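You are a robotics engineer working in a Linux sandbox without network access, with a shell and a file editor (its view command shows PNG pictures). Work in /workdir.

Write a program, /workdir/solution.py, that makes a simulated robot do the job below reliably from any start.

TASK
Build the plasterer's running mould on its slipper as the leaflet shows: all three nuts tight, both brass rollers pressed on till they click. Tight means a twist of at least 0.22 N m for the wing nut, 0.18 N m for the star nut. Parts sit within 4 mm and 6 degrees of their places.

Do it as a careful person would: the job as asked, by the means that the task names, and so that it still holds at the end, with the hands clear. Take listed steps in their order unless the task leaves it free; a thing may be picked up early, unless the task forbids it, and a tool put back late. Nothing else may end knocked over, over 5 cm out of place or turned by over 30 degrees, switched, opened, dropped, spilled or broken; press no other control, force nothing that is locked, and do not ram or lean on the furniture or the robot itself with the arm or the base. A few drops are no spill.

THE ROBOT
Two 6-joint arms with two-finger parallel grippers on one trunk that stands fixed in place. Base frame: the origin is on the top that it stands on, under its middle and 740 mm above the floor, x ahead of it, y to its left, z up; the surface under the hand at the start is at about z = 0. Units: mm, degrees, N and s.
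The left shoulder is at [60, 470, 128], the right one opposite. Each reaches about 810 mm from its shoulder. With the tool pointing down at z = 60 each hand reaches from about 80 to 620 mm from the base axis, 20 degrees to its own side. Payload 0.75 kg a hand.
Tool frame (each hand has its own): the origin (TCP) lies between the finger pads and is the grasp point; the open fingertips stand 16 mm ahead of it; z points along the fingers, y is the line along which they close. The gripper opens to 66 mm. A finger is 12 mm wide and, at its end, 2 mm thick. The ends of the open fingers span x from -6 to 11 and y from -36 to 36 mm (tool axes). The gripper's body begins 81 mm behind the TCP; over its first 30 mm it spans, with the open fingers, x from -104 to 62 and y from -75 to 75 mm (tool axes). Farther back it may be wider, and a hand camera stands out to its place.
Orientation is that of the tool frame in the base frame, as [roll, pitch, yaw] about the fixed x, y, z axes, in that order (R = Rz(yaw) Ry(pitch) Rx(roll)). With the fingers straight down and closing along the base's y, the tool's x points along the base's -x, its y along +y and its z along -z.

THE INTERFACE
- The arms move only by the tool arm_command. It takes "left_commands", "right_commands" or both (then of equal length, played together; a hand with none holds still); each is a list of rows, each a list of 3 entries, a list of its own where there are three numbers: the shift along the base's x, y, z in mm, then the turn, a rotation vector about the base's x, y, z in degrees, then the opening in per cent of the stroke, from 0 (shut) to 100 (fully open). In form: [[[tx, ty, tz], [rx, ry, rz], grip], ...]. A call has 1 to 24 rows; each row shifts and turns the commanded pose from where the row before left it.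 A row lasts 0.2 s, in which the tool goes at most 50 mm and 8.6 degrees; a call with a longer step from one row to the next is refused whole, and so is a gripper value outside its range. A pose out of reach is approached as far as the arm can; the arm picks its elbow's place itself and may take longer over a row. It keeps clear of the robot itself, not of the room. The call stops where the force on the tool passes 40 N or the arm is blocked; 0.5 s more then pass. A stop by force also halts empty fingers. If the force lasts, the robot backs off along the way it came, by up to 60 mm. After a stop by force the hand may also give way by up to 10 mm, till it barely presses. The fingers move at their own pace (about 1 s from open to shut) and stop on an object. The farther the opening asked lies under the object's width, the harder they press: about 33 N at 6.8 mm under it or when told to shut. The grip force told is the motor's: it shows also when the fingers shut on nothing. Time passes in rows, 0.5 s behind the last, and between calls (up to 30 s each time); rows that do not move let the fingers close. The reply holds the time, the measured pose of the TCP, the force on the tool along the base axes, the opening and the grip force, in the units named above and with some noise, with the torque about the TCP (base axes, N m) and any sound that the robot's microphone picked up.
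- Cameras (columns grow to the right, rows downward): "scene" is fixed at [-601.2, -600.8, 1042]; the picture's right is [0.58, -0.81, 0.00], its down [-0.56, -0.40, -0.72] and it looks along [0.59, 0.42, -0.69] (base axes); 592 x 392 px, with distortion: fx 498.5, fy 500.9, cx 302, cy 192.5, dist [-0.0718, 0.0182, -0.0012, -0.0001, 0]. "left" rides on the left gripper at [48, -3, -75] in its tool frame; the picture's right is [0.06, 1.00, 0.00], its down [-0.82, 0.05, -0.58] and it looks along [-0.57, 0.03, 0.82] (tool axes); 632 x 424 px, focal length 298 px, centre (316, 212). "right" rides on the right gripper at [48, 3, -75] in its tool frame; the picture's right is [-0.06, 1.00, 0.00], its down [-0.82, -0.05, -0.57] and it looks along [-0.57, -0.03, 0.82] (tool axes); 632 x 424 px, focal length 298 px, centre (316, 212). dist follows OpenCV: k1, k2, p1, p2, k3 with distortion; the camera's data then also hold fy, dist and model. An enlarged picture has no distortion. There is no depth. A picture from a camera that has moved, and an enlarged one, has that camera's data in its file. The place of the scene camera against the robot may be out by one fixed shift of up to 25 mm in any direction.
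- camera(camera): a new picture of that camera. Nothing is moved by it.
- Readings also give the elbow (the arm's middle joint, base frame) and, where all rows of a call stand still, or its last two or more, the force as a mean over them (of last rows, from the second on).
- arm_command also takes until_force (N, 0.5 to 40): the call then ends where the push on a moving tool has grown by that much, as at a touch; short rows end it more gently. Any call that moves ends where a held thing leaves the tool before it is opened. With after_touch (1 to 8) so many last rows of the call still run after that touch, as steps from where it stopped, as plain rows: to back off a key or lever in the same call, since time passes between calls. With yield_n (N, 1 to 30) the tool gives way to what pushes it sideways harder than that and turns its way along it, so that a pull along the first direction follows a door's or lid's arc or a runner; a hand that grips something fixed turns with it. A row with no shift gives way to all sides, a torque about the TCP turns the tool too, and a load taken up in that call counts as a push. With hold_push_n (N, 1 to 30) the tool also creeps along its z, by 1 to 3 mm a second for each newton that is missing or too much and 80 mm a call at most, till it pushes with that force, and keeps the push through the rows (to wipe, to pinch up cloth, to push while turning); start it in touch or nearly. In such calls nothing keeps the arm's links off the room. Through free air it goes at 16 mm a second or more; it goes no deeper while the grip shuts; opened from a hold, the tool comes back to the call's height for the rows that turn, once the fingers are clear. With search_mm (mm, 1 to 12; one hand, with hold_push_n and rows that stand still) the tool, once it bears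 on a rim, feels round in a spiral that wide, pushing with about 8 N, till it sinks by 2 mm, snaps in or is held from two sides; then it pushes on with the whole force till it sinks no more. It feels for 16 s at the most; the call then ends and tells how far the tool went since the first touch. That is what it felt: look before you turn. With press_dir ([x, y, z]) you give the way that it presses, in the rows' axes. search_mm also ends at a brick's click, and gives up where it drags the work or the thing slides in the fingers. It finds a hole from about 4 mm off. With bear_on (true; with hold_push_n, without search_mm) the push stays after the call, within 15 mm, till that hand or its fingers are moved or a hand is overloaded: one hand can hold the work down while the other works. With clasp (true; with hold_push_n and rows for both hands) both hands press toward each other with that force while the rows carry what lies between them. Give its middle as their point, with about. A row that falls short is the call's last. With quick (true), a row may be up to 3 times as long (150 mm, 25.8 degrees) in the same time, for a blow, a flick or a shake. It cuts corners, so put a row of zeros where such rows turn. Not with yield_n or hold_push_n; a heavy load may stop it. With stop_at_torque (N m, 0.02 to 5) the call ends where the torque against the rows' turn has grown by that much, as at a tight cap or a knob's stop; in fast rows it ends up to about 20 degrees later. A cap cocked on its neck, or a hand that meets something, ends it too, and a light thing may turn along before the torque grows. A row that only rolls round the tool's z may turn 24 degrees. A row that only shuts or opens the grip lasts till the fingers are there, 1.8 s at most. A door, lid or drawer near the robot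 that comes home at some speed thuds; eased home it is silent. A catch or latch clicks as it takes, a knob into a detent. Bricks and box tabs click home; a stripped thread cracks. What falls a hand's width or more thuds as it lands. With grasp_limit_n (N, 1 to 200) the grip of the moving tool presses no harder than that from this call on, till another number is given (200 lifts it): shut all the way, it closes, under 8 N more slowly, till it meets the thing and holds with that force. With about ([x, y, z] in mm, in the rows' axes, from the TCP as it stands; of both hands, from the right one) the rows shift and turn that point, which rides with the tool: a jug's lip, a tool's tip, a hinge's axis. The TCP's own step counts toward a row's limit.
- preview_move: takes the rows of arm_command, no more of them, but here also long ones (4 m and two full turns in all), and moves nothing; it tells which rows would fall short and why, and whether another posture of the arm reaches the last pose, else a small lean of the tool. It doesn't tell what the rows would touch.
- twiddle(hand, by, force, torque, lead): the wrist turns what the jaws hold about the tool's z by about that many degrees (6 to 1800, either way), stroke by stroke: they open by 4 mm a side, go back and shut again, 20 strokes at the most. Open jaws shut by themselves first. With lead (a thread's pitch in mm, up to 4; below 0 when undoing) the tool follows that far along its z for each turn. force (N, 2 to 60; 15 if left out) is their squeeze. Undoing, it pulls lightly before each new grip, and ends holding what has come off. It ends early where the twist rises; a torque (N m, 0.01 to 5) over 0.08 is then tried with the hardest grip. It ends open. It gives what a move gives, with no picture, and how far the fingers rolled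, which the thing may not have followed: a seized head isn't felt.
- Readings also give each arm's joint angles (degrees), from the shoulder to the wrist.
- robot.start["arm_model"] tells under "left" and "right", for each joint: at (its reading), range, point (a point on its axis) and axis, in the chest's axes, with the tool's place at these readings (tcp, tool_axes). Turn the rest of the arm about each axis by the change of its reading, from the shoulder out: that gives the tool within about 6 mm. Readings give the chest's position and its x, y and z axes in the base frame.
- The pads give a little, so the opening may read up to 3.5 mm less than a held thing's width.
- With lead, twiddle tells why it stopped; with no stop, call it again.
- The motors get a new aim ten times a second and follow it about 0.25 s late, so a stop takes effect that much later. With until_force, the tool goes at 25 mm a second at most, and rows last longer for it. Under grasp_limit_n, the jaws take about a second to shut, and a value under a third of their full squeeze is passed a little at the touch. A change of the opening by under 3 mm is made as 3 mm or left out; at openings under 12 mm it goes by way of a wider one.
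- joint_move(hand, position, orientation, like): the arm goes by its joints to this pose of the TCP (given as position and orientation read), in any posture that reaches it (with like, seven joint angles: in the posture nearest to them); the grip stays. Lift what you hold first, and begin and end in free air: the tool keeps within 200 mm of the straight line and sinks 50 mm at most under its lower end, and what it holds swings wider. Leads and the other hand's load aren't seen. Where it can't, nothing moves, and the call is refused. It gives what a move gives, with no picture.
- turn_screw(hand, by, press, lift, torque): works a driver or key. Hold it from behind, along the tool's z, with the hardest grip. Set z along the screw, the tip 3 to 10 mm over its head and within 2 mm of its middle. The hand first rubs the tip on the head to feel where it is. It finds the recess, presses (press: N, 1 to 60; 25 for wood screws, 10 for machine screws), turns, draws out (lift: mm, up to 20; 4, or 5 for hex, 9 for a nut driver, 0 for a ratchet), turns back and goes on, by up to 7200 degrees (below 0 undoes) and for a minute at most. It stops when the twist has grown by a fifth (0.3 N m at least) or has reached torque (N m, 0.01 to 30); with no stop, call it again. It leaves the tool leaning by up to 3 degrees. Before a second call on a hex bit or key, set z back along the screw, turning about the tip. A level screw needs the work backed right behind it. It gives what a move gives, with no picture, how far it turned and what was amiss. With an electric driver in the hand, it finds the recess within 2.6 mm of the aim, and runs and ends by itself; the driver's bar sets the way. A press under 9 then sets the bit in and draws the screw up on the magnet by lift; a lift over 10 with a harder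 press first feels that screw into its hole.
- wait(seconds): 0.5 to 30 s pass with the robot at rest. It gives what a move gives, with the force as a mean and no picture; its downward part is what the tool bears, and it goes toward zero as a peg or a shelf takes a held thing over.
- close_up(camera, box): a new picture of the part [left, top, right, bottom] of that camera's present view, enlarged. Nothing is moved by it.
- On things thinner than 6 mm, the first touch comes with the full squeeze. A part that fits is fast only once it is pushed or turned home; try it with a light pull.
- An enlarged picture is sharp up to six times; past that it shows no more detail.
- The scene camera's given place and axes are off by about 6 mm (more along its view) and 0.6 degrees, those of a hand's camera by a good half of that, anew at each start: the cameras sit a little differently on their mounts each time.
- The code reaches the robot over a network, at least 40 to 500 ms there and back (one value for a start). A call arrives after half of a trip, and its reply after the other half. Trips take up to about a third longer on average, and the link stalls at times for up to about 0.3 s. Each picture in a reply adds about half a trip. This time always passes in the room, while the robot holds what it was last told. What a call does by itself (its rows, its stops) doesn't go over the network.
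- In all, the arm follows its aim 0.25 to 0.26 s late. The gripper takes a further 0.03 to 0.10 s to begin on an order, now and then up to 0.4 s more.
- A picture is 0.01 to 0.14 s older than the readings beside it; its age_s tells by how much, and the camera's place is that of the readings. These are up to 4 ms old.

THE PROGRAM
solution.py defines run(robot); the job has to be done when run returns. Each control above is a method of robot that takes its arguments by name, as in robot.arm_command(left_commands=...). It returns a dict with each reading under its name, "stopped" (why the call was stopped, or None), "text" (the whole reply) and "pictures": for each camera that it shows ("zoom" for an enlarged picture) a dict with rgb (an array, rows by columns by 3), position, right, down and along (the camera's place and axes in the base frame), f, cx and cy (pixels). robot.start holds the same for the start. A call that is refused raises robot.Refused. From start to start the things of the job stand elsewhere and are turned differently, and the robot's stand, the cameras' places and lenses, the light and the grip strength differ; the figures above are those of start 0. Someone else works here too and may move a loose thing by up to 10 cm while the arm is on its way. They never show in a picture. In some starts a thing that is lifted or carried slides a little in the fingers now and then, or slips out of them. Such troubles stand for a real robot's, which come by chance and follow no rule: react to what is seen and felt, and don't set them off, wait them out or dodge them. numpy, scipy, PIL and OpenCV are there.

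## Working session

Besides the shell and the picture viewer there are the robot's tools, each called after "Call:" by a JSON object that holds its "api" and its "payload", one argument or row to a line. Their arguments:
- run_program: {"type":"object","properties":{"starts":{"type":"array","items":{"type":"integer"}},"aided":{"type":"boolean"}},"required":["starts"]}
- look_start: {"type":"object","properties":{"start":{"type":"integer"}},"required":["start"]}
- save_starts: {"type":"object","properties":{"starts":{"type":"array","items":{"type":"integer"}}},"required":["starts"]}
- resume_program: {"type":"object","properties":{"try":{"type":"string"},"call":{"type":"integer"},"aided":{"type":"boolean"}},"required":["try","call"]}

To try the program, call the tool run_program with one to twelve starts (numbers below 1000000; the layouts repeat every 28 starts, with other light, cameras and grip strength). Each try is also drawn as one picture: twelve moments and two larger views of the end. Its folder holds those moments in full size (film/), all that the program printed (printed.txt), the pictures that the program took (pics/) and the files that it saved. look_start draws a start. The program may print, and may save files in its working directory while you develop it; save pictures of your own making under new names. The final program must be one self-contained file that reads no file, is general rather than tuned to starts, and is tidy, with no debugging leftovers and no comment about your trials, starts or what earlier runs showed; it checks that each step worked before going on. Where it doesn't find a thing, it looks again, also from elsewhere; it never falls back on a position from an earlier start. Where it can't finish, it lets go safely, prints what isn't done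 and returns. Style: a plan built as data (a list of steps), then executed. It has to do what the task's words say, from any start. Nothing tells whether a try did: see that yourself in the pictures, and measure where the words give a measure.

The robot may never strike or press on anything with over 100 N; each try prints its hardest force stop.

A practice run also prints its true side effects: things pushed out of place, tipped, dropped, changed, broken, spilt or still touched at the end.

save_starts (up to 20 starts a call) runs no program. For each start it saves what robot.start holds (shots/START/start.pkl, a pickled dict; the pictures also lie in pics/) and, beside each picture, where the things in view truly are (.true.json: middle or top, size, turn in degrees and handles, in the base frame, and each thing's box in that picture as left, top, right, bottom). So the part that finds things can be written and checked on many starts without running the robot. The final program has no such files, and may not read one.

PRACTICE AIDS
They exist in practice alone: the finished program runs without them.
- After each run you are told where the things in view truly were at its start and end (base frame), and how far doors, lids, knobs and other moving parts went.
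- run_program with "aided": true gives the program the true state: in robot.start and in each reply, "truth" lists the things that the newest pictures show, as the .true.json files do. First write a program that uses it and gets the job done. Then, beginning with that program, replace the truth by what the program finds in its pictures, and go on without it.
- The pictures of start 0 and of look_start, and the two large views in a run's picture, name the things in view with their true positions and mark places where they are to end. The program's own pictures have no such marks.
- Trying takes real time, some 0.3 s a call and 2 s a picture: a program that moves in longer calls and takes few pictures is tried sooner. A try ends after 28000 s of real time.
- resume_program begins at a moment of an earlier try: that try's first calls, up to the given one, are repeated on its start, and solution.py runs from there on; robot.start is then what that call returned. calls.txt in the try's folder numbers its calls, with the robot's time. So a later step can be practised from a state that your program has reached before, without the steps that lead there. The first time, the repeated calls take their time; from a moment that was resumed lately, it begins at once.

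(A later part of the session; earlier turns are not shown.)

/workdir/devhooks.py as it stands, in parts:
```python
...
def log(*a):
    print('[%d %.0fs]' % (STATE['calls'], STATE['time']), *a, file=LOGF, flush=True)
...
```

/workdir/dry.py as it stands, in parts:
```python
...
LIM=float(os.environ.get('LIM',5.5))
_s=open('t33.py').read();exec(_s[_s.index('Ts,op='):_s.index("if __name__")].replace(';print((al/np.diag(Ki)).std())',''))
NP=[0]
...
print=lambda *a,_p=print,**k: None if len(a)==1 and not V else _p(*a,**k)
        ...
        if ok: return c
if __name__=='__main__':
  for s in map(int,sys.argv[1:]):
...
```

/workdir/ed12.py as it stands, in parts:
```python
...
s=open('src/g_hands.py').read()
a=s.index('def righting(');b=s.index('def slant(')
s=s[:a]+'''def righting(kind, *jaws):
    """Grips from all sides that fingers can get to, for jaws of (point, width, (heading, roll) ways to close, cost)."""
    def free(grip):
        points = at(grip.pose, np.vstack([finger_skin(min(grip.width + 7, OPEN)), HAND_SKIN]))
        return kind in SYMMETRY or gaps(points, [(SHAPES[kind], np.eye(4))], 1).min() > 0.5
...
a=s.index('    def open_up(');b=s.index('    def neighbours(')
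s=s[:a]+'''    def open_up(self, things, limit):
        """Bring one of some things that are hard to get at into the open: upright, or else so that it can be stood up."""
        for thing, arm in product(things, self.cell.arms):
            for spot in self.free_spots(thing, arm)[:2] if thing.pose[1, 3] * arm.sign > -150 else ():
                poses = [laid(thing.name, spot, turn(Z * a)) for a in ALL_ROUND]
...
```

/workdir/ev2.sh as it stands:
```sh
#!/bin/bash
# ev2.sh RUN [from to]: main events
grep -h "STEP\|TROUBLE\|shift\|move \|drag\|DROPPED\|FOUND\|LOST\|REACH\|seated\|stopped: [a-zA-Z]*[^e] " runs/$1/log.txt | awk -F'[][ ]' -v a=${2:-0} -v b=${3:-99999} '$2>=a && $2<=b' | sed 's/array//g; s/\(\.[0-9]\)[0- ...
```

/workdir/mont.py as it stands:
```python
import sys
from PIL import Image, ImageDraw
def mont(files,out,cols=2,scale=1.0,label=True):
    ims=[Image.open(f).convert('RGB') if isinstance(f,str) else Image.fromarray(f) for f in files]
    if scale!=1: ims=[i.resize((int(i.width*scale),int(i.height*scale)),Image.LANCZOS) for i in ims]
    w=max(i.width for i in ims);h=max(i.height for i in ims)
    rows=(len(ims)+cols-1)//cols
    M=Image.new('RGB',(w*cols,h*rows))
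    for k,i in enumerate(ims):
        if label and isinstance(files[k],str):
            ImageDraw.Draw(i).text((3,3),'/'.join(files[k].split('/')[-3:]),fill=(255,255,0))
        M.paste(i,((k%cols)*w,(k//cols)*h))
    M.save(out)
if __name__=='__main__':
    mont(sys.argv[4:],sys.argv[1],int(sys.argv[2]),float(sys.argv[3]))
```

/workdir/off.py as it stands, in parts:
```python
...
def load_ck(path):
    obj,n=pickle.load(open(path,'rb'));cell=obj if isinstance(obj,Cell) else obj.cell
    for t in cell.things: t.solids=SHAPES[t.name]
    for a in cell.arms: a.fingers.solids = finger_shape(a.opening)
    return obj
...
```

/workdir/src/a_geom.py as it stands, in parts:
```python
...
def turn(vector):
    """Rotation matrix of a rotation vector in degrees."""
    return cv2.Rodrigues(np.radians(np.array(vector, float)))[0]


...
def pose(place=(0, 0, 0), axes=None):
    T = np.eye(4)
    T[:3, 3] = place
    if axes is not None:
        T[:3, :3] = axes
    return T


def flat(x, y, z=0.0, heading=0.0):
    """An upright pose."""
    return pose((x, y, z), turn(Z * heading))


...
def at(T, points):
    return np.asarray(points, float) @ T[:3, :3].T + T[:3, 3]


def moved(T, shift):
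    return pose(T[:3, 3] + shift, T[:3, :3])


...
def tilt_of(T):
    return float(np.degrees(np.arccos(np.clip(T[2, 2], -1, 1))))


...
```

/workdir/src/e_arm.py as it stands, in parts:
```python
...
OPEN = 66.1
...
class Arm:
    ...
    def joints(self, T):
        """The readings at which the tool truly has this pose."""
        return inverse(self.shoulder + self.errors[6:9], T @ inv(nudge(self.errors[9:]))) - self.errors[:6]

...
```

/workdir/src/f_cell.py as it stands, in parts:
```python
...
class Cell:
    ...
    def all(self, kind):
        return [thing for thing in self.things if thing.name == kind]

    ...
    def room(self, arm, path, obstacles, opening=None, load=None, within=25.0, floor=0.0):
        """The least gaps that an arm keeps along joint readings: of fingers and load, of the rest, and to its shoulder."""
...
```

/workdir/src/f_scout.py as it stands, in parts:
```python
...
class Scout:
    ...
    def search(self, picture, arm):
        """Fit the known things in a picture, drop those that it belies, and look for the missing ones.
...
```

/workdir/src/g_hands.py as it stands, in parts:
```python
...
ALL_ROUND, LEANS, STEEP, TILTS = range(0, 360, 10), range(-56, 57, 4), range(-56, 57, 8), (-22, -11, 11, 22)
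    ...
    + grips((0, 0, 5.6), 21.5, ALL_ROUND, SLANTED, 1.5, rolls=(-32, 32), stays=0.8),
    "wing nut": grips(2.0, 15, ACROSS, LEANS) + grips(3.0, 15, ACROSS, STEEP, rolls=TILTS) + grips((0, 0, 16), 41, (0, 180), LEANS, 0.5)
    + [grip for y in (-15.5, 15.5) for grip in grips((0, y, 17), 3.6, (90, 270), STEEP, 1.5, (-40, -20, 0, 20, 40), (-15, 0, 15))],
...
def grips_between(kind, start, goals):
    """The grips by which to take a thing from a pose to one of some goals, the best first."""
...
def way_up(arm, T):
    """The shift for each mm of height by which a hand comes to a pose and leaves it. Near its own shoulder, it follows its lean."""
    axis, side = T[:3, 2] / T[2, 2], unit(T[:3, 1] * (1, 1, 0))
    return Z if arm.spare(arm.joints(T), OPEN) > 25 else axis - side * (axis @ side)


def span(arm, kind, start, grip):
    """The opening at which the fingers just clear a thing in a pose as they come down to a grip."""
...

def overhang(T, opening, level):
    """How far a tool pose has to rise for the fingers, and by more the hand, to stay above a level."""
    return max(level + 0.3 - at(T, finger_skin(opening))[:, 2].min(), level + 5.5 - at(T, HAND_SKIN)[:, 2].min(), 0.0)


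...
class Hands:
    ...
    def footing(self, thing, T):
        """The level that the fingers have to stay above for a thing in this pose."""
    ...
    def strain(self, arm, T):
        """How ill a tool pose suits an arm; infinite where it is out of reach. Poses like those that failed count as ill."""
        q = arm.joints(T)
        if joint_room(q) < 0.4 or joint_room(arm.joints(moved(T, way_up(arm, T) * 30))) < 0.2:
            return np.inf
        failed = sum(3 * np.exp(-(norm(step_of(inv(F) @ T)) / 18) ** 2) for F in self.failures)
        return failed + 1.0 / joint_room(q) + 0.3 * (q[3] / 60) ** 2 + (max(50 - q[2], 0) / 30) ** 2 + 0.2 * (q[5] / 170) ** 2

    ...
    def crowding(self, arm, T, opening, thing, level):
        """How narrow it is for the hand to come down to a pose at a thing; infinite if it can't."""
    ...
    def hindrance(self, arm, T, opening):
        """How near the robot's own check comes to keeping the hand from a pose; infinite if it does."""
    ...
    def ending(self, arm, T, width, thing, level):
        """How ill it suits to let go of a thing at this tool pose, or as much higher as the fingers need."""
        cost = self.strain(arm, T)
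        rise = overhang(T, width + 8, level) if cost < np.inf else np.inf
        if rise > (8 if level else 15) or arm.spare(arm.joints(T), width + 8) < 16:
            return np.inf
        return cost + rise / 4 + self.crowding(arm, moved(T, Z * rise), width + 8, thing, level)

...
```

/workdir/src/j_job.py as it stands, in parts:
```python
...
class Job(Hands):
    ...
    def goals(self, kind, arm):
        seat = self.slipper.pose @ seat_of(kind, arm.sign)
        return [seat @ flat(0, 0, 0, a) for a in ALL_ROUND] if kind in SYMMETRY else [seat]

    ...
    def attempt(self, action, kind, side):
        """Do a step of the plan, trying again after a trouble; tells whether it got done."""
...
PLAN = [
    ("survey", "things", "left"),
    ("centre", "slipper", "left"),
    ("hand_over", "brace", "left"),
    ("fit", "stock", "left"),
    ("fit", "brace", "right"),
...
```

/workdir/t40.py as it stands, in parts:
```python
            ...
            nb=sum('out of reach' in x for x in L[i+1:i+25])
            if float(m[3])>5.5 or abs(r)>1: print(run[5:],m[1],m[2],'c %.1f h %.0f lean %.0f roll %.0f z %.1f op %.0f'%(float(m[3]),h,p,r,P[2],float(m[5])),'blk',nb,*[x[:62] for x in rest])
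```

```bash
cd /workdir && ls runs/037_start147/ck* runs/037_start68/ck*; cat > t63.py <<'E'
src=open('dry.py').read();exec(src[:src.rindex("if __name__")])
from collections import Counter
class Rb: Refused=Refused
def why(J,a,t,goals):
    J.memo={};lv=J.footing(t,t.pose);cnt=Counter();ok=[]
    for g in grips_between(t.name,t.pose,goals):
        U=t.pose@g.pose
        if J.strain(a,U)==np.inf: cnt['reach']+=1;continue
        op=min(span(a,t.name,t.pose,g)+4,OPEN)
        if overhang(U,op,lv)>.6: cnt['overhang']+=1;continue
        if J.crowding(a,U,op,t,lv)==np.inf:
            hit=[b.name for b in J.cell.things if b.known and b is not t and J.cell.room(a,[a.joints(moved(U,way_up(a,U)*h)) for h in (0,6,15,30)],[([s for s in b.solids if at(b.pose,s.corners)[:,2].max()>lv+2] or b.solids[:1],b.pose)],op,within=16,floor=-16)[:2].__sub__((.7,4)).min()<0]
            cnt['crowd '+','.join(hit)]+=1;continue
        h=J.hindrance(a,U,op)
        if h==np.inf: cnt['hinder']+=1;continue
        e=min(J.ending(a,G@g.held,g.width,t,J.footing(t,goals[0])) for G in goals)
        ok.append((round(g.cost+J.strain(a,U)+J.crowding(a,U,op,t,lv)+h+e+1,1),*np.round([g.cost,J.strain(a,U),J.crowding(a,U,op,t,lv),h,e],1).tolist(),'lean %.0f roll %.0f'%(tilt_of(U@pose(axes=turn(X*180))),np.degrees(np.arcsin(U[2,1]))),a.joints(U).round().tolist()))
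    print(t.name,t.pose[:3,3].round(),dict(cnt),len(ok));[print('    ',*o) for o in sorted(ok)[:3]]
if __name__=='__main__':
    J=load_ck(sys.argv[1]);c=J.cell;c.robot=Rb;a=c.right;OUT=[]
    print('errors',a.errors.round(1))
    for t in c.all('washer')+c.all('wing nut'):
        if t.parent is None and t.known: why(J,a,t,[flat(280,-260,0,h) for h in ALL_ROUND])
    J.memo={}
    for st in PLAN[int(sys.argv[2]):8]: print(st,J.attempt(*st),OUT);OUT=[]
E
python3 t63.py runs/037_start147/ck_0267.pkl 6; python3 t63.py runs/037_start68/ck_0271.pkl 7
```

```text
runs/037_start147/ck_0063.pkl
runs/037_start147/ck_0089.pkl
runs/037_start147/ck_0173.pkl
runs/037_start147/ck_0267.pkl
runs/037_start147/ck_1485.pkl
runs/037_start147/ck_1652.pkl
runs/037_start68/ck_0027.pkl
runs/037_start68/ck_0047.pkl
runs/037_start68/ck_0074.pkl
runs/037_start68/ck_0105.pkl
runs/037_start68/ck_0135.pkl
runs/037_start68/ck_0164.pkl
runs/037_start68/ck_0271.pkl
runs/037_start68/ck_0740.pkl
errors [ 1.1  0.1  0.3 -4.4  1.4 -0.4 -4.7 -0.6  0.4  0.1 -0.5  0.  -0.1 -0.1  0.1]
washer [   2. -283.    8.] {'reach': 5959, 'crowd brace,tray': 128, 'crowd tray': 10, 'crowd slipper,stock,template,brace,brace,washer,wing nut,wing nut,star nut,roller,roller,tray,socket,hanger,leaflet': 12, 'overhang': 1126, 'crowd brace,wing nut,tray': 35, 'crowd brace,wing nut,wing nut,tray': 2} 0
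washer [   1. -344.   18.] {'reach': 6032, 'crowd slipper,stock,template,brace,brace,washer,wing nut,wing nut,star nut,roller,roller,tray,socket,hanger,leaflet': 93, 'crowd brace': 772, 'crowd ': 25, 'hinder': 6, 'overhang': 264, 'crowd brace,wing nut': 78} 2
     13.9 1.3 0.5 3.5 6.0 1.6 lean 40 roll 0 [72.0, -6.0, 150.0, 32.0, 68.0, -155.0]
     14.2 1.6 0.5 3.5 6.0 1.6 lean 40 roll 0 [72.0, -7.0, 150.0, 32.0, 68.0, -155.0]
wing nut [  49. -265.    8.] {'reach': 1676, 'crowd brace': 255, 'hinder': 1, 'crowd slipper,stock,template,brace,brace,washer,washer,wing nut,star nut,roller,roller,tray,socket,hanger,leaflet': 49, 'overhang': 166, 'crowd brace,wing nut': 2, 'crowd slipper': 1} 54
     4.7 0.2 0.6 1.7 0.0 1.2 lean 16 roll 0 [74.0, -17.0, 153.0, 28.0, 40.0, 92.0]
     4.8 0.3 0.4 2.0 0.0 1.2 lean 20 roll 0 [71.0, -20.0, 156.0, 35.0, 37.0, 93.0]
     4.9 0.3 0.3 2.1 0.0 1.2 lean 20 roll 0 [70.0, -17.0, 154.0, 35.0, 40.0, 82.0]
wing nut [  61. -346.    8.] {'reach': 1684, 'crowd slipper,stock,template,brace,brace,washer,washer,wing nut,star nut,roller,roller,tray,socket,hanger,leaflet': 103, 'crowd brace': 209, 'crowd ': 33, 'crowd brace,wing nut': 2, 'overhang': 173} 0
('fit', 'washer', 'right') True ['[r wing>229,-260,0 3.8]', 'wash 13.7']
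('fit', 'washer', 'left') False ["!!the left hand can't get at the washer", "!!the left hand can't get at the washer", "!!the left hand can't get at the washer", "!!the left hand can't get at the washer", "!!the left hand can't get at the washer", "!!the left hand can't get at the washer", "!!the left hand can't get at the washer", "!!the left hand can't get at the washer", "!!the left hand can't get at the washer", "!!the left hand can't get at the washer"]
Still running in the background as job /tmp/bash_jobs.1000/365bdce93d96 (pid 13658).
```

```bash
cd /workdir && kill -- -$(cat /tmp/bash_jobs.1000/365bdce93d96/pid); sed -i 's/    for st in PLAN\[int(sys.argv\[2\]):8\].*/    if len(sys.argv)>2: print(J.fit("washer",c.left),OUT)/' t63.py; sed -i "s/    print('errors',a.errors.round(1))/    print('errors',a.errors.round(1))\n    if os.environ.get('W'): [t.put(None,flat(290,-260-50*k),np.zeros(6)) for k,t in enumerate(c.all('wing nut'))]/" t63.py; W=1 timeout 200 python3 t63.py runs/037_start68/ck_0271.pkl | cut -c1-250; grep preview runs/037_start68/log.txt | wc -l; sed -n '440,620p' runs/037_start68/calls.txt | awk '{print $NF}' | uniq -c
```

```text
errors [-0.7  0.4 -0.8  1.9  1.2 -1.6 -4.8 -3.9  0.4  0.9  0.   0.6 -0.   0.1 -0.1]
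washer [   5. -342.   18.] {'reach': 6046, 'crowd slipper,stock,template,brace,brace,washer,wing nut,wing nut,star nut,roller,roller,tray,socket,hanger,leaflet': 87, 'crowd ': 674, 'hinder': 161, 'overhang': 261} 43
     15.0 1.6 0.7 1.3 6.0 4.4 lean 44 roll 0 [75.0, 2.0, 145.0, 22.0, 72.0, 20.0]
     15.3 1.9 0.7 1.3 6.0 4.4 lean 44 roll 0 [75.0, 2.0, 145.0, 22.0, 72.0, 21.0]
     15.3 6.1 0.7 1.4 0.0 6.0 lean 42 roll -28 [74.0, -2.0, 148.0, 23.0, 71.0, 158.0]
wing nut [ 290. -260.    0.] {'reach': 157, 'crowd leaflet': 88, 'crowd slipper': 16, 'crowd wing nut': 114, 'crowd slipper,washer': 2, 'crowd brace': 4, 'crowd slipper,brace,washer': 28, 'crowd slipper,brace': 9, 'overhang': 544, 'crowd brace,washer
     3.0 0.0 0.0 0.9 0.0 1.0 lean 0 roll 0 [43.0, 7.0, 125.0, -2.0, 47.0, -26.0]
     3.0 0.0 0.0 0.9 0.0 1.0 lean 0 roll 0 [43.0, 7.0, 126.0, -2.0, 47.0, -36.0]
     3.0 0.0 0.0 0.9 0.0 1.0 lean 0 roll 0 [44.0, 7.0, 126.0, -2.0, 47.0, -46.0]
wing nut [ 290. -310.    0.] {'crowd wing nut,leaflet': 23, 'crowd wing nut': 83, 'reach': 127, 'hinder': 13, 'crowd leaflet': 25, 'crowd slipper': 2, 'crowd slipper,wing nut': 3, 'overhang': 540, 'crowd slipper,brace': 1, 'crowd slipper,brace,washer
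     4.4 0.1 0.1 0.9 0.0 2.3 lean 12 roll 0 [26.0, 1.0, 135.0, 15.0, 44.0, 85.0]
     4.4 0.1 0.1 0.9 0.0 2.3 lean 12 roll 0 [26.0, 2.0, 133.0, 14.0, 46.0, 76.0]
     4.4 0.1 0.1 0.9 0.0 2.3 lean 12 roll 0 [43.0, 7.0, 127.0, -13.0, 54.0, -40.0]
292
      4 preview_move
      3 arm_command
      1 camera
      1 close_up
      2 arm_command
      1 close_up
      6 arm_command
      1 camera
      1 close_up
      2 arm_command
      1 camera
      1 close_up
      1 arm_command
      1 close_up
      4 arm_command
      1 camera
      1 close_up
     69 preview_move
      1 arm_command
     20 preview_move
      1 arm_command
     12 preview_move
      1 arm_command
      7 preview_move
      1 arm_command
      5 preview_move
      1 arm_command
     19 preview_move
      1 arm_command
      9 preview_move
      2 arm_command
```

```bash
cd /workdir && cat > t64.py <<'E'
import re,glob,numpy as np
from scipy.spatial.transform import Rotation as R
for f in sorted(glob.glob('runs/03[5-7]*/log.txt')):
    L=[l for l in open(f) if re.search('shift|move |TROUBLE|in hand|  off ',l) and 'preview' not in l]
    for k,l in enumerate(L):
        if re.search(r'(move|shift \w+) washer',l):
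            v=np.array(re.findall(r'\[([-\d. ]+)\]',l)[-1].split(),float);M=R.from_rotvec(v[3:],degrees=True).as_matrix();roll=np.degrees(np.arcsin(M[2,1]));lean=np.degrees(np.arctan2(M[2,0],-M[2,2]))
            c=float(re.search(r'cost ([\d.]+)',l)[1])
            if abs(roll)>2 or c>7.5: print(f[5:18],l.split()[0],'cost %.1f roll %.0f lean %.0f'%(c,roll,lean),' | '.join(x.split(']',1)[1].strip()[:75] for x in L[k+1:k+3]))
E
python3 t64.py
```

```text
035_start66/l [214 cost 7.5 roll 0 lean -48 off [-0.48  0.1   0.78  0.05 -0.12 -0.18] False | in hand washer True 20.1 [ 1.26  0.21 -0.41  1.4   0.37  0.69]
035_start68/l [354 cost 9.9 roll -0 lean 44 off [-16.72  -0.19  17.96   0.04   0.47   0.23] True | TROUBLE the fingers don't get round the washer
035_start68/l [1156 cost 13.9 roll -11 lean 45 off [-7.02  1.61  7.69 -0.29  0.02 -0.1 ] True | TROUBLE the fingers don't get round the washer
035_start90/l [517 cost 9.9 roll 0 lean 40 off [-16.21  -1.1   19.47  -0.52   0.18   0.18] True | TROUBLE the fingers don't get round the washer
035_start90/l [944 cost 9.9 roll 18 lean 43 off [-13.07  -5.55  12.96   0.14  -0.41  -0.08] True | TROUBLE the fingers don't get round the washer
035_start90/l [1191 cost 12.1 roll 20 lean 34 off [-0.23  0.02 -0.24 -0.08  0.05 -0.08] False | in hand washer True 21.9 [ 0.88 -2.53  1.16 -8.57 -0.73  2.8 ]
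036_start112/ [410 cost 8.2 roll -0 lean 44 off [-1.17 -0.11 -1.15  0.01 -0.16  0.04] False | in hand washer True 20.5 [ 1.4   0.14  1.43  0.6   0.41 -0.97]
036_start68/l [679 cost 17.2 roll 17 lean 47 off [ 0.12  0.51  0.38 -0.07 -0.15  0.12] False | in hand washer True 20.3 [  0.62  -3.24   1.16 -12.73   0.36   1.22]
036_start90/l [859 cost 10.8 roll 20 lean 34 off [ 0.38 -0.26 -0.58 -0.05  0.18 -0.19] False | in hand washer True 21.9 [ 0.31 -1.75  0.7  -4.62 -0.39  1.13]
037_start147/ [471 cost 13.8 roll 0 lean -36 off [-1.24  3.43  5.65 -0.71 -0.37 -0.19] True | TROUBLE the fingers don't get round the washer
037_start68/l [618 cost 13.4 roll 24 lean 45 off [-0.35  0.46  0.17  0.17  0.1   0.05] False | TROUBLE the washer slipped out of the fingers
037_start90/l [902 cost 11.7 roll 19 lean 38 off [ 0.41 -0.47  0.1  -0.06  0.05  0.08] False | in hand washer True 21.9 [-0.3  -1.81  0.49 -4.97  1.35 -1.41]
```

```bash
cd /workdir && for s in 140 143 148 151 147 144 145 141; do echo "== $s"; W=150 ./ev2.sh 037_start$s | awk '/STEP 6 /,/STEP 7 /' | grep -v "LOST\|slipped out\|STEP 7" | sed 's/REACH template/R/; s/[()]//g' | awk '{k=$0; sub(/^[^]]*\]/,"",k); if(!s[k]++) print}' | head -12; done
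```

```text
== 140
[398 547s] STEP 6 fit template left real 1366
[398 547s] R [[181., 315., 14., 0., 0., 0.], 0] [[161., 314., 89.], 0]
[398 547s] move template cost 2.6 [-36.9 -10.7 146.4 -0. -166. -0. ] 16.5
[414 573s] DROPPED template [194.4 -19.0 79.3 -3.1 -0.8 -0.7]
[425 601s] FOUND template [193.1 -26.2 34.3 78.1 6.7 7.6]
[425 601s] R [[193., -26., 34., 78., 7., 8.], 78] [[185., -99., 47.], 79]
[430 616s] shift right brace [287.1 -330.8 14.7] cost 6.3 [-15.5 -48.1 5.8 69.2 69.2 69.2] 25.6
[434 624s] TROUBLE the brace isn't where it was
[440 635s] FOUND brace [197.5 -195.0 29.7 -51.8 79.6 52.3]
[445 653s] shift right brace [287.1 -330.8 14.7] cost 4.4 [-15.5 -41.8 5.8 -69.2 69.2 -69.2] 25.6
[477 689s] TROUBLE the left hand can't get at the template
[479 692s] R [[193., -26., 34., 78., 7., 8.], 78] [[236., -88., 45.], 100]
== 143
[400 1159s] STEP 6 fit template left real 2916
[400 1159s] R [[174., 318., 14., 0., 0., 0.], 0] [[161., 314., 89.], 0]
[400 1159s] move template cost 2.6 [-36.9 -10.7 146.4 -0. -166. -0. ] 16.5
[416 1184s] DROPPED template [206.3 -16.7 169.1 -12.2 -4.1 0.1]
== 148
[661 1714s] STEP 6 fit template left real 3754
[661 1714s] R [[174., 315., 14., 0., 0., -0.], 0] [[161., 314., 89.], 0]
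[661 1714s] move template cost 2.7 [-36.9 -10.7 146.4 -0. -166. -0. ] 16.5
[677 1743s] DROPPED template [211.2 14.6 180.8 -10.8 -3.8 0.4]
[681 1749s] FOUND template [256.1 44.5 12.4 -89.2 10.9 -11.4]
[681 1749s] R [[256., 45., 12., -89., 11., -11.], 90] [[262., 122., 14.], 90]
[685 1776s] TROUBLE the left hand can't get at the template
== 151
[396 579s] STEP 6 fit template left real 1604
[396 579s] R [[167., 315., 14., 0., -0., 1.], 0] [[161., 314., 89.], 0]
[396 579s] move template cost 2.7 [-36.9 -10.7 146.4 -0. -166. -0. ] 16.5
[412 601s] DROPPED template [194.8 -12.6 169.1 -11.9 -4.0 -1.1]
[431 665s] FOUND template [215.4 48.3 12.8 -85.1 31.8 -31.3]
[431 665s] R [[215., 48., 13., -85., 32., -31.], 89] [[257., 113., 14.], 90]
[433 681s] TROUBLE the left hand can't get at the template
== 147
[1652 1910s] STEP 6 fit template left real 4072
[1652 1910s] R [[170., 312., 13., 0., 0., -0.], 0] [[161., 314., 89.], 0]
[1652 1910s] move template cost 2.7 [-36.9 -10.7 146.4 -0. -166. -0. ] 16.5
[1668 1936s] DROPPED template [202.2 -18.4 169.7 -12.7 -3.8 -0.3]
[1672 1942s] FOUND template [190.9 60.9 12.3 -79.8 19.8 -22.5]
[1672 1942s] R [[191., 61., 12., -80., 20., -23.], 82] [[219., 137., 25.], 81]
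[1672 1942s] shift left template [170.5 312.2 13.9] cost 7.3 [11. -3.2 134.6 -100.8 100.8 41.7] 44
== 144
[432 769s] STEP 6 fit template left real 1744
[432 769s] R [[162., 319., 14., 0., 0., 1.], 0] [[161., 314., 89.], 0]
[432 769s] move template cost 2.7 [-36.9 -10.7 146.4 -0. -166. -0. ] 16.5
[448 797s] DROPPED template [205.8 11.6 179.7 -10.8 -4.0 -0.7]
[458 836s] FOUND template [277.2 52.8 12.3 -87.8 3.4 0.3]
[458 836s] R [[277., 53., 12., -88., 3., 0.], 88] [[273., 123., 14.], 90]
[458 836s] shift left template [334.5 248.1 -9.3] cost 4.1 [-42.5 -21.2 134.8 -69.2 -69.2 -69.2] 39
[463 860s] TROUBLE there is too little room at the template
[465 866s] R [[277., 52., 11., -90., 5., 2.], 90] [[273., 123., 14.], 90]
[465 866s] shift left template [334.5 248.1 -9.3] cost 5.6 [11.5 -21.5 68.2 -74.7 -74.7 -65.5] 38
[488 898s] shift left template [163.1 319.0 13.9] cost 7.4 [11. -3.2 134.6 -100.8 100.8 41.7] 44
[499 917s] TROUBLE the fingers missed the template
== 145
[358 572s] STEP 6 fit template left real 1463
[358 572s] R [[179., 316., 14., 0., 0., -0.], 0] [[161., 314., 89.], 0]
[358 572s] move template cost 2.6 [-36.9 -10.7 146.4 -0. -166. -0. ] 16.5
[375 596s] DROPPED template [202.8 -20.4 111.4 -6.5 -1.6 1.7]
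[379 602s] FOUND template [170.6 26.1 16.6 -85.3 -2.6 1.7]
[379 602s] R [[171., 26., 17., -85., -3., 2.], 85] [[151., 98., 24.], 82]
[379 602s] shift left template [179.0 316.2 13.9] cost 9.3 [-42.5 -19.6 144.4 -105.7 -105.7 -35.8] 39
[426 658s] arm_command {} stopped: stopped in row 1 left hand: the held thing left the tool; the commanded pose is now the measured one 
[460 767s] FOUND template [178.7 316.2 11.7 1.2 0.5 1.1]
[460 767s] R [[179., 316., 12., 1., 1., 1.], 1] [[162., 313., 89.], 1]
[490 800s] seated template [0. 0.5 1.1 0.1 -0.1 -0.1]
== 141
[333 454s] STEP 6 fit template left real 1118
[333 454s] R [[173., 314., 13., 0., -0., -0.], 0] [[161., 314., 89.], 0]
[333 454s] move template cost 2.7 [-36.9 -10.7 146.4 -0. -166. -0. ] 16.5
[349 478s] DROPPED template [207.6 16.3 176.6 -11.0 -3.7 -0.6 ]
[353 484s] FOUND template [211.6 87.7 12.8 -81.1 -2.2 3.7]
[353 484s] R [[212., 88., 13., -81., -2., 4.], 81] [[195., 162., 25.], 81]
[353 484s] shift left template [334.5 248.1 -9.3] cost 2.4 [-42.5 -21.5 136.2 -74.7 -74.7 -65.5] 39
[379 521s] shift left template [173.4 313.3 13.9] cost 7.1 [-42.5 -17.6 146.5 -114.9 -114.9 -22.8] 39
[442 597s] seated template [0.0 0.2 1.0 0.2 0. 0.0]
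```

```bash
cd /workdir && f(){ W=${W:-150} ./ev2.sh 037_start$1 $2 $3 | grep -v "slipped out" | sed 's/REACH/R/; s/[()]//g' | awk '{k=$0; sub(/^[^]]*\]/,"",k); if(!s[k]++) print}'; }; echo 141; f 141 443 | head -14; echo 142; f 142 100 | head -42; echo 143; f 143 100 | head -20
```

```text
141
[492 609s] move star nut cost 3.9 [-5.9 0. 31.7 178.2 -0. 25.0] 44.0
[509 630s] DROPPED star nut [174.6 83.6 163.3 -0.4 0.3 175.1]
[509 630s] LOST star nut [174.6 83.6 163.3 -0.4 0.3 175.1]
[534 758s] FOUND star nut [195.4 155.8 17.3 63.7 -48.1 -62.9]
[534 758s] R star nut [[195., 156., 17., 64., -48., -63.], 75] [[169., 148., 25.], 131]
[543 771s] TROUBLE the left hand can't get at the star nut
[616 855s] STEP 8 fit roller left real 2117
[616 855s] R roller [[40., 165., 0., -0., 0., 16.], 0, [-39., 196., 0., 0., 0., -50.], 0] [[43., 166., 9.], 0, [-36., 197., 9.], 0
[616 855s] move roller cost 3.7 [8.2 0. 18.1 -0. -148. -0. ] 37.1
[649 888s] seated roller [0.0 0.0 -1.0 -0.0 0.0 -0.1]
[649 888s] STEP 9 press roller left real 2186
[663 901s] STEP 10 clear hands right real 2211
142
[104 233s] move stock cost 2.4 [18.4 0. 116.0 -0. -173. -0. ] 32
[138 269s] seated stock [-0. -0.0 0.3 0.0 0.0 -0.0]
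[138 269s] STEP 3 fit brace right real 741
[138 269s] R brace [[176., -348., 0., 0., -0., -2.], 0, [255., -338., -0., -0., -0., -26.], 0] [[177., -349., 48.], 0, [256., -339.,
[138 269s] move brace cost 2.4 [0. 24.8 64.8 -123.6 123.6 7.5] 29.8
[152 291s] DROPPED brace [229.8 -81.0 68.2 0.0 -0.2 0.2]
[152 291s] LOST brace [229.8 -81.0 68.2 0.0 -0.2 0.2]
[178 429s] FOUND brace [249.3 -118.6 74.2 -3.1 -115.8 125.4]
[178 429s] R brace [[177., -347., 0., -0., 0., -2.], 0, [249., -119., 74., -3., -116., 125.], 85] [[177., -349., 48.], 0, [248., -88
[178 429s] move brace cost 2.5 [0. 24.8 64.8 -123.6 123.6 7.5] 29.8
[194 470s] TROUBLE the brace lies badly in the fingers
[206 487s] LOST brace [320. -320. 0. -0. 0. -69.8]
[210 495s] FOUND brace [320.4 -321.1 -0. -0. -0. -70.1]
[210 495s] R brace [[320., -321., -0., -0., -0., -70.], 0, [249., -119., 74., -3., -116., 125.], 85] [[321., -324., 48.], 0, [260., 
[230 538s] TROUBLE there is no room to put the brace down
[242 554s] LOST brace [260. -320. 0. 0. -0. -50.3]
[246 560s] FOUND brace [260.6 -319.5 0. 0. 0.0 -49.8]
[246 560s] R brace [[261., -320., 0., 0., 0., -50.], 0, [249., -119., 74., -3., -116., 125.], 85] [[262., -323., 48.], 0, [256., -81
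[259 594s] TROUBLE the right arm was held up on its way
[259 594s] LOST brace [249.3 -118.5 74.2 -3.1 -115.8 125.4]
[267 620s] FOUND brace [257.1 -100.7 73.3 -70.3 -16.6 -10.9]
[277 646s] LOST brace [290. -290. 0. 0. -0. -49.7]
[281 652s] FOUND brace [294.9 -286.2 -0. -0. 0. -49.7]
[281 652s] R brace [[295., -286., -0., -0., 0., -50.], 0, [257., -101., 72., -70., -17., -11.], 72] [[297., -288., 48.], 0, [259., -
[281 652s] shift right brace [290. -260. 0.] cost 2.2 [0. 26.1 64.5 -127.2 127.2 0. ] 29.8
[443 826s] TROUBLE the right hand can't get at the brace
[445 828s] R brace [[290., -260., -0., 0., 0., -50.], 0, [258., -100., 72., -70., -17., -11.], 72] [[291., -264., 48.], 0, [259., -7
[610 988s] R brace [[290., -260., 0., 0., 0., -50.], 0, [258., -100., 72., -70., -17., -11.], 72] [[290., -265., 48.], 0, [259., -74
[777 1148s] R brace [[290., -260., 0., 0., 0., -50.], 0, [259., -99., 72., -70., -17., -11.], 72] [[290., -265., 48.], 0, [259., -74
[950 1312s] STEP 4 fit washer right real 2879
[950 1312s] R washer [[17., -319., 8., 0., 0., 79.], 0, [23., -281., 8., -0., 0., -78.], 0] [[23., -282., 11.], 0, [16., -320., 11.]
[962 1343s] shift right washer [319.8 -320. 0.0] cost 5.5 [7.0 -5.8 14.6 -48.3 -132.8 -17.6 ] 35.7
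[978 1361s] DROPPED washer [239.2 -275.9 67.4 1.6 -9.7 49.6]
[978 1361s] LOST washer [239.2 -275.9 67.4 1.6 -9.7 49.6]
[985 1370s] FOUND washer [169.5 -259.8 0.0 -0. 0. -77.5]
[985 1370s] R washer [[170., -260., 0., -0., 0., -78.], 0, [23., -281., 8., -0., 0., -78.], 0] [[23., -282., 11.], 0, [169., -262., 
[985 1370s] shift right washer [319.8 -320. 0.0] cost 2.2 [-2.4 2.0 15.9 -169.1 61.5 0. ] 35.6
[1011 1424s] shift right washer [319.8 -320. 0.0] cost 2.2 [-0.8 2.2 16.4 -145.5 101.8 5.0] 35.7
[1179 1728s] TROUBLE the right hand can't get at the washer
[1181 1731s] R washer [[320., -320., 0., -0., -0., -80.], 0, [23., -281., 8., -0., 0., -78.], 0] [[23., -282., 11.], 0, [318., -325.
143
[118 320s] seated stock [-0.0 0.0 0.0 -0.1 -0.0 0.4]
[118 320s] STEP 3 fit brace right real 914
[118 320s] R brace [[172., -271., 0., -0., 0., -12.], 0, [290., -258., -0., -0., 0., -2.], 0] [[172., -272., 48.], 0, [289., -260., 
[118 320s] move brace cost 2.4 [0. 24.8 64.8 -123.6 123.6 7.5] 29.8
[133 344s] DROPPED brace [234.4 -80.8 66.8 0.2 0.1 -0.0]
[133 344s] LOST brace [234.4 -80.8 66.8 0.2 0.1 -0.0]
[165 513s] FOUND brace [275.0 55.8 68.2 1.8 -101.5 148.4]
[165 513s] R brace [[172., -271., 0., -0., -0., -12.], 0, [275., 56., 68., 2., -102., 148.], 69] [[172., -272., 48.], 0, [175., -104
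[165 513s] move brace cost 2.6 [0. 24.8 64.8 -123.6 123.6 7.5] 29.8
[197 570s] seated brace [0.4 0.0 0.8 -0.1 0.0 0.0]
[197 570s] STEP 4 fit washer right real 1558
[197 570s] R washer [[25., -299., 8., -0., 0., -87.], 0, [26., -339., 13., -3., 30., -0.], 30] [[26., -300., 11.], 0, [28., -340., 1
[238 576s] move washer cost 4.0 [-0.5 2.8 17.8 98.3 117.2 -28.2] 35.6
[256 606s] DROPPED washer [239.4 -121.2 86.6 -1.6 4.2 156.8]
[256 606s] LOST washer [239.4 -121.2 86.6 -1.6 4.2 156.8]
[264 614s] LOST brace [275.1 56. 68.2 1.9 -101.6 148.5]
[265 614s] FOUND washer [197.2 -156.0 0.0 -0. -0. 177.2 ]
[265 614s] R washer [[197., -156., 0., -0., -0., 177.], 0, [27., -339., 13., -2., 29., -0.], 29] [[196., -157., 3.], 0, [28., -340.,
[265 614s] move washer cost 3.0 [0. 5.2 15.9 120.9 -120.9 12.7] 35.5
[305 721s] seated washer [-0.3 0.1 0.6 -0.0 0.0 0.0]
```

```bash
cd /workdir && f(){ W=${W:-150} ./ev2.sh 037_start$1 $2 $3 | grep -v "slipped out" | sed 's/REACH/R/; s/[()]//g' | awk '{k=$0; sub(/^[^]]*\]/,"",k); if(!s[k]++) print}'; }; echo 144; f 144 499 | head -44; echo 148; f 148 100 660 | grep -v " R " | head -30;  f 148 686 | head -12; echo 65; f 65 1000 | grep -v " R "
```

```text
144
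[499 917s] TROUBLE the fingers missed the template
[499 917s] LOST template [368.3 273.4 -9.3 -79.1 -21.0 24.5]
[506 931s] FOUND template [396.0 283.4 -9.7 -75.5 -34.9 39.8]
[506 931s] R template [[396., 283., -10., -76., -35., 40.], 81] [[343., 316., 3.], 81]
[511 950s] shift left template [334.5 248.1 -9.3] cost 2.4 [-42.5 -21.5 136.2 -74.7 -74.7 -65.5] 39
[540 986s] shift left template [163.4 319.1 13.9] cost 6.6 [-42.5 -17.6 146.5 -114.9 -114.9 -22.8] 39
[573 1036s] move template cost 2.7 [-36.9 -10.7 146.4 -0. -166. -0. ] 16.5
[607 1081s] seated template [0.0 0.4 1.0 0.5 0.1 -0.1]
[607 1081s] STEP 7 fit star nut left real 2399
[607 1081s] R star nut [[155., 396., -0., 0., 0., 109.], 0] [[167., 393., 15.], 0]
[858 1174s] move star nut cost 7.3 [-1.3 -7.7 30.1 -132.7 -68.7 -16.5 ] 51.0
[874 1215s] DROPPED star nut [282.4 160.1 132.3 -8.1 -3.8 120.8]
[874 1215s] LOST star nut [282.4 160.1 132.3 -8.1 -3.8 120.8]
[885 1256s] FOUND star nut [418.0 463.6 28.8 -18.3 178.7 0.4]
[885 1256s] R star nut [[418., 464., 29., -18., 179., 0.], 180] [[430., 456., 15.], 180]
[885 1256s] shift left star nut [289.7 304.4 15.4] cost 5.7 [-8.3 4.8 15.8 11.7 43.9 -28.4] 47.0
[890 1281s] TROUBLE the star nut isn't where it was
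[890 1281s] LOST star nut [418.5 463.3 28.5 18.8 -178.7 -0.1]
[896 1294s] FOUND star nut [417.0 462.9 28.7 144.8 105.4 0.0]
[896 1294s] R star nut [[417., 463., 29., 145., 105., 0.], 179] [[430., 456., 15.], 180]
[901 1313s] LOST star nut [417.4 463.0 28.2 -144.5 -106.8 -1.1]
[907 1326s] FOUND star nut [417.1 462.8 28.7 -164.5 71.9 0.6]
[907 1326s] R star nut [[417., 463., 29., -165., 72., 1.], 179] [[430., 456., 15.], 180]
[907 1326s] shift left star nut [289.7 304.4 15.4] cost 6.0 [-0. -5.2 11.3 -35.1 -35.1 -84.9] 47.1
[912 1353s] LOST star nut [417.1 462.8 28.7 -164.5 71.9 0.6]
[918 1367s] FOUND star nut [416.7 462.9 28.8 -178.8 -18.0 0.0]
[918 1367s] R star nut [[417., 463., 29., -179., -18., 0.], 180] [[430., 456., 15.], 180]
[918 1367s] shift left star nut [289.7 304.4 15.4] cost 5.9 [2.6 4.5 11.3 23.5 -40.7 56.7] 44.3
[929 1399s] arm_command {} stopped: stopped in row 2 left hand: the force on the tool passed its limit at 46 N the readings are from after the stop
[929 1399s] TROUBLE the left hand met something
[929 1399s] LOST star nut [416.9 463.3 28.8 -178.8 -18.9 -0.5]
[935 1409s] FOUND star nut [418.7 463.9 28.8 -20.0 178.6 -1.0]
[935 1409s] R star nut [[419., 464., 29., -20., 179., -1.], 179] [[430., 456., 15.], 180]
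[935 1409s] shift left star nut [289.7 304.4 15.4] cost 6.0 [-4.8 -8.3 15.8 -23.5 40.7 56.7] 44.3
[941 1431s] TROUBLE there is too little room at the star nut
[943 1437s] R star nut [[418., 463., 28., -20., 178., 2.], 179] [[430., 456., 15.], 180]
[943 1437s] shift left star nut [289.7 304.4 15.4] cost 6.2 [2.6 -4.5 11.3 -23.5 -40.7 -56.7] 44.3
[971 1479s] move star nut cost 5.9 [3.2 -5.5 29.8 -123.0 71.0 60.6] 44.3
[977 1491s] LOST star nut [299.5 303.9 17. 0.0 -104.7 90.7]
[984 1504s] FOUND star nut [300.5 303.4 9.3 77.6 -43.9 -1.8]
[984 1504s] R star nut [[301., 303., 9., 78., -44., -2.], 89] [[301., 286., 15.], 90]
[984 1504s] move star nut cost 8.7 [3.2 5.5 29.8 123.0 71.0 -60.6] 45.0
[1015 1577s] seated star nut [-0.2 -0.1 -0.1 0.0 -0.1 -0.5]
[1015 1577s] STEP 8 fit roller left real 3174
148
[119 457s] FOUND stock [207.4 -5.9 24.3 75.5 -25.1 -35.2]
[140 487s] shift left stock [259. 320. 9.] cost 3.2 [26.5 10.5 65.1 69.2 69.2 -69.2] 66.1
[155 518s] DROPPED stock [289.8 198.0 199.3 61.6 26.6 38.8]
[155 518s] LOST stock [289.8 198.0 199.3 61.6 26.6 38.8]
[161 546s] FOUND stock [270.0 142.6 30.6 90.9 20.4 -2.5]
[184 576s] shift left stock [259. 320. 9.] cost 6.3 [-51.7 9.3 8.6 89.4 11.7 11.7] 31.2
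[211 628s] move stock cost 7.5 [26.5 9.6 63.2 100.8 -100.8 41.7] 66.1
[243 680s] seated stock [-0.3 0.0 0.5 -0.1 -0.3 0.0]
[243 680s] STEP 3 fit brace right real 1770
[243 680s] move brace cost 2.4 [0. 24.8 64.8 -123.6 123.6 7.5] 29.8
[258 708s] DROPPED brace [239.3 -86.6 67.3 0.3 -0.1 -0.5]
[258 708s] LOST brace [239.3 -86.6 67.3 0.3 -0.1 -0.5]
[303 964s] FOUND brace [276.4 -197.2 66.7 -93.1 9.9 -18.4]
[303 964s] move brace cost 2.5 [0. 24.8 64.8 -123.6 123.6 7.5] 29.8
[335 1020s] seated brace [-0.2 -0.0 -0.1 -0.1 -0.1 -0.2 ]
[335 1020s] STEP 4 fit washer right real 2514
[416 1035s] move washer cost 4.2 [8.1 -1.4 14.5 -12.9 -147.5 -3.7 ] 35.6
[432 1079s] DROPPED washer [264.4 -110.7 72.0 -0.3 -0.2 19.4]
[432 1079s] LOST washer [264.4 -110.7 72.0 -0.3 -0.2 19.4]
[440 1090s] LOST brace [276.2 -197.3 66.6 -93.1 9.9 -18.4]
[440 1090s] FOUND brace [303.0 -125.7 97.2 -97.4 -53.8 25.4]
[440 1090s] FOUND washer [197.3 -125.7 22. -0. 0. -143.7 ]
[440 1090s] move washer cost 3.6 [1.6 1.3 17.9 156. 56.7 -38.9 ] 35.7
[476 1164s] seated washer [-0.1 0.3 -0.3 -0.3 0.4 -0.0]
[476 1164s] STEP 5 fit wing nut right real 2740
[527 1187s] move wing nut cost 3.6 [-0.7 -1.2 19.4 -79.1 137.1 16.8] 33.2
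[544 1219s] DROPPED wing nut [218.8 -147.4 56.5 -18.2 -3.9 -4.6]
[544 1219s] LOST wing nut [218.8 -147.4 56.5 -18.2 -3.9 -4.6]
[550 1228s] FOUND wing nut [207.0 -184.4 -0. 0. 0. -153.6]
[550 1228s] move wing nut cost 3.4 [0.7 1.2 19.4 143.1 82.6 -30.4] 31.8
[688 1776s] TROUBLE the left hand can't get at the template
[688 1776s] R template [[256., 45., 12., -89., 11., -11.], 90] [[262., 122., 14.], 90]
[710 1802s] STEP 7 fit star nut left real 3899
[710 1802s] R star nut [[-39., 208., -0., -0., 0., -62.], 0] [[-37., 208., 15.], 0]
[710 1802s] move star nut cost 6.2 [0. 6.9 30.9 93.4 93.4 -49.7 ] 46.8
[716 1813s] TROUBLE the star nut isn't where it was
[716 1813s] LOST star nut [-38.8 207.7 -0.0 -0.0 -0. -62.0]
[722 1826s] FOUND brace [297.6 -176.4 15.9 -43.7 -86.0 -40.2]
[722 1826s] FOUND star nut [-37.9 207.6 -0. 0. 0. 56.7 ]
[722 1826s] R star nut [[-38., 208., -0., 0., 0., 57.], 0] [[-37., 208., 15.], 0]
[722 1826s] move star nut cost 7.5 [7.8 -6.5 30.1 -44.4 -122.2 -21.4] 47.0
[738 1866s] DROPPED star nut [131.9 7.4 171.9 -0.6 4.8 58.6]
65
[1046 1247s] arm_command {'stop_at_torque': 0.1} stopped: stopped in row 5 left hand: the torque grew by the amount asked; the commanded pose is now
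[1070 1270s] STEP 15 fit roller left real 2963
[1070 1270s] move roller cost 2.9 [2.2 6.1 19.2 93.3 -133.3 16.4] 37.1
[1106 1313s] seated roller [-0.2 -0.1 -1.3 0.4 -0.1 0.1]
[1106 1313s] STEP 16 press roller left real 3029
[1120 1326s] STEP 17 fit roller right real 3050
[1120 1326s] shift left roller [230.8 5.2 146.7] cost 3.9 [2.8 -7.7 18.1 -87.1 -124.4 -24.9] 37.1
[1148 1360s] move roller cost 2.8 [-0. -5.2 19.5 -120.9 -120.9 -12.7] 37.1
[1184 1403s] seated roller [-0.2 0.3 -2.0 -0.2 -0.0 -0.4]
[1184 1403s] STEP 18 press roller right real 3192
[1203 1421s] STEP 19 clear hands right real 3226
```

```bash
cd /workdir && grep -v preview runs/037_start148/log.txt | awk -F'[][ ]' '$2>=712 && $2<=730' | grep " fit " | cut -c1-170 | head; grep -h " fit .*star nut" runs/037_start{65,90,145,151,140}/log.txt | awk '{print $9}' | sort -n | awk '{a[NR]=$1} END{print NR,a[int(NR*.05)+1],a[int(NR*.25)],a[int(NR*.5)]}';  grep -h " fit .*star nut" runs/035_start{65,66,67,69,84}/log.txt | awk '{print $9}' | sort -n | awk '{a[NR]=$1} END{print NR,a[int(NR*.05)+1],a[int(NR*.25)],a[int(NR*.5)]}'; ls runs/037_start148/ov | grep "071[0-9]"; python3 mont.py v/a.png 2 1 runs/037_start148/ov/0715_left.jpg runs/037_start148/ov/0716_left.jpg
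```

```text
[715 1813s]   fit 715 left star nut q 0.65 n 187 step [ 2.73 -0.65  0.74 -0.07 -0.19  0.02] sd [1.02 1.53 1.15 0.23 0.23 0.38]
[715 1813s]   fit 715 left star nut q 0.67 n 180 step [ 2.73 -0.74  0.64  0.03 -0.1  -0.37] sd [3.17 3.37 1.18 0.38 0.38 4.02]
[716 1813s]   fit 716 left star nut q 0.58 n 247 step [ 0.06  0.07  0.07 -0.01  0.01  0.02] sd [0.21 1.37 0.87 0.21 0.19 0.35]
[716 1813s]   fit 716 left star nut q 0.60 n 248 step [ 0.1   0.11  0.1  -0.03 -0.04  0.29] sd [3.01 3.3  0.92 0.37 0.35 4.02]
[716 1813s] PRINT fit star nut (left): the star nut isn't where it was
[722 1826s]   fit 722 left slipper q 0.91 n 153 step [-0.11  0.38 -0.14  0.04 -0.02 -0.08] sd [1.66 1.7  1.72 0.22 0.22 0.25]
[722 1826s]   fit 722 left tray q 1.00 n 61 step [ 0.52 -1.14  0.13 -0.04  0.05  0.12] sd [1.19 1.96 1.62 0.14 0.15 0.14]
[722 1826s]   fit 722 left leaflet q 0.33 n 105 step [ 0.07 -0.76  2.2  -0.25 -0.23 -0.16] sd [0.43 0.74 1.02 0.12 0.12 0.1 ]
[722 1826s]   fit 722 left stock q 0.98 n 121 step [-0.08 -0.06  0.28  0.07 -0.02  0.04] sd [0.47 1.03 1.4  0.11 0.13 0.12]
[722 1826s]   fit 722 left template q 0.88 n 140 step [-0.01 -2.18  1.05 -0.12 -0.05 -0.01] sd [0.61 2.06 1.33 0.66 0.23 0.72]
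199 star 0.68 0.90
150 0.47 0.71 0.88
0715_left.jpg
0716_left.jpg
```

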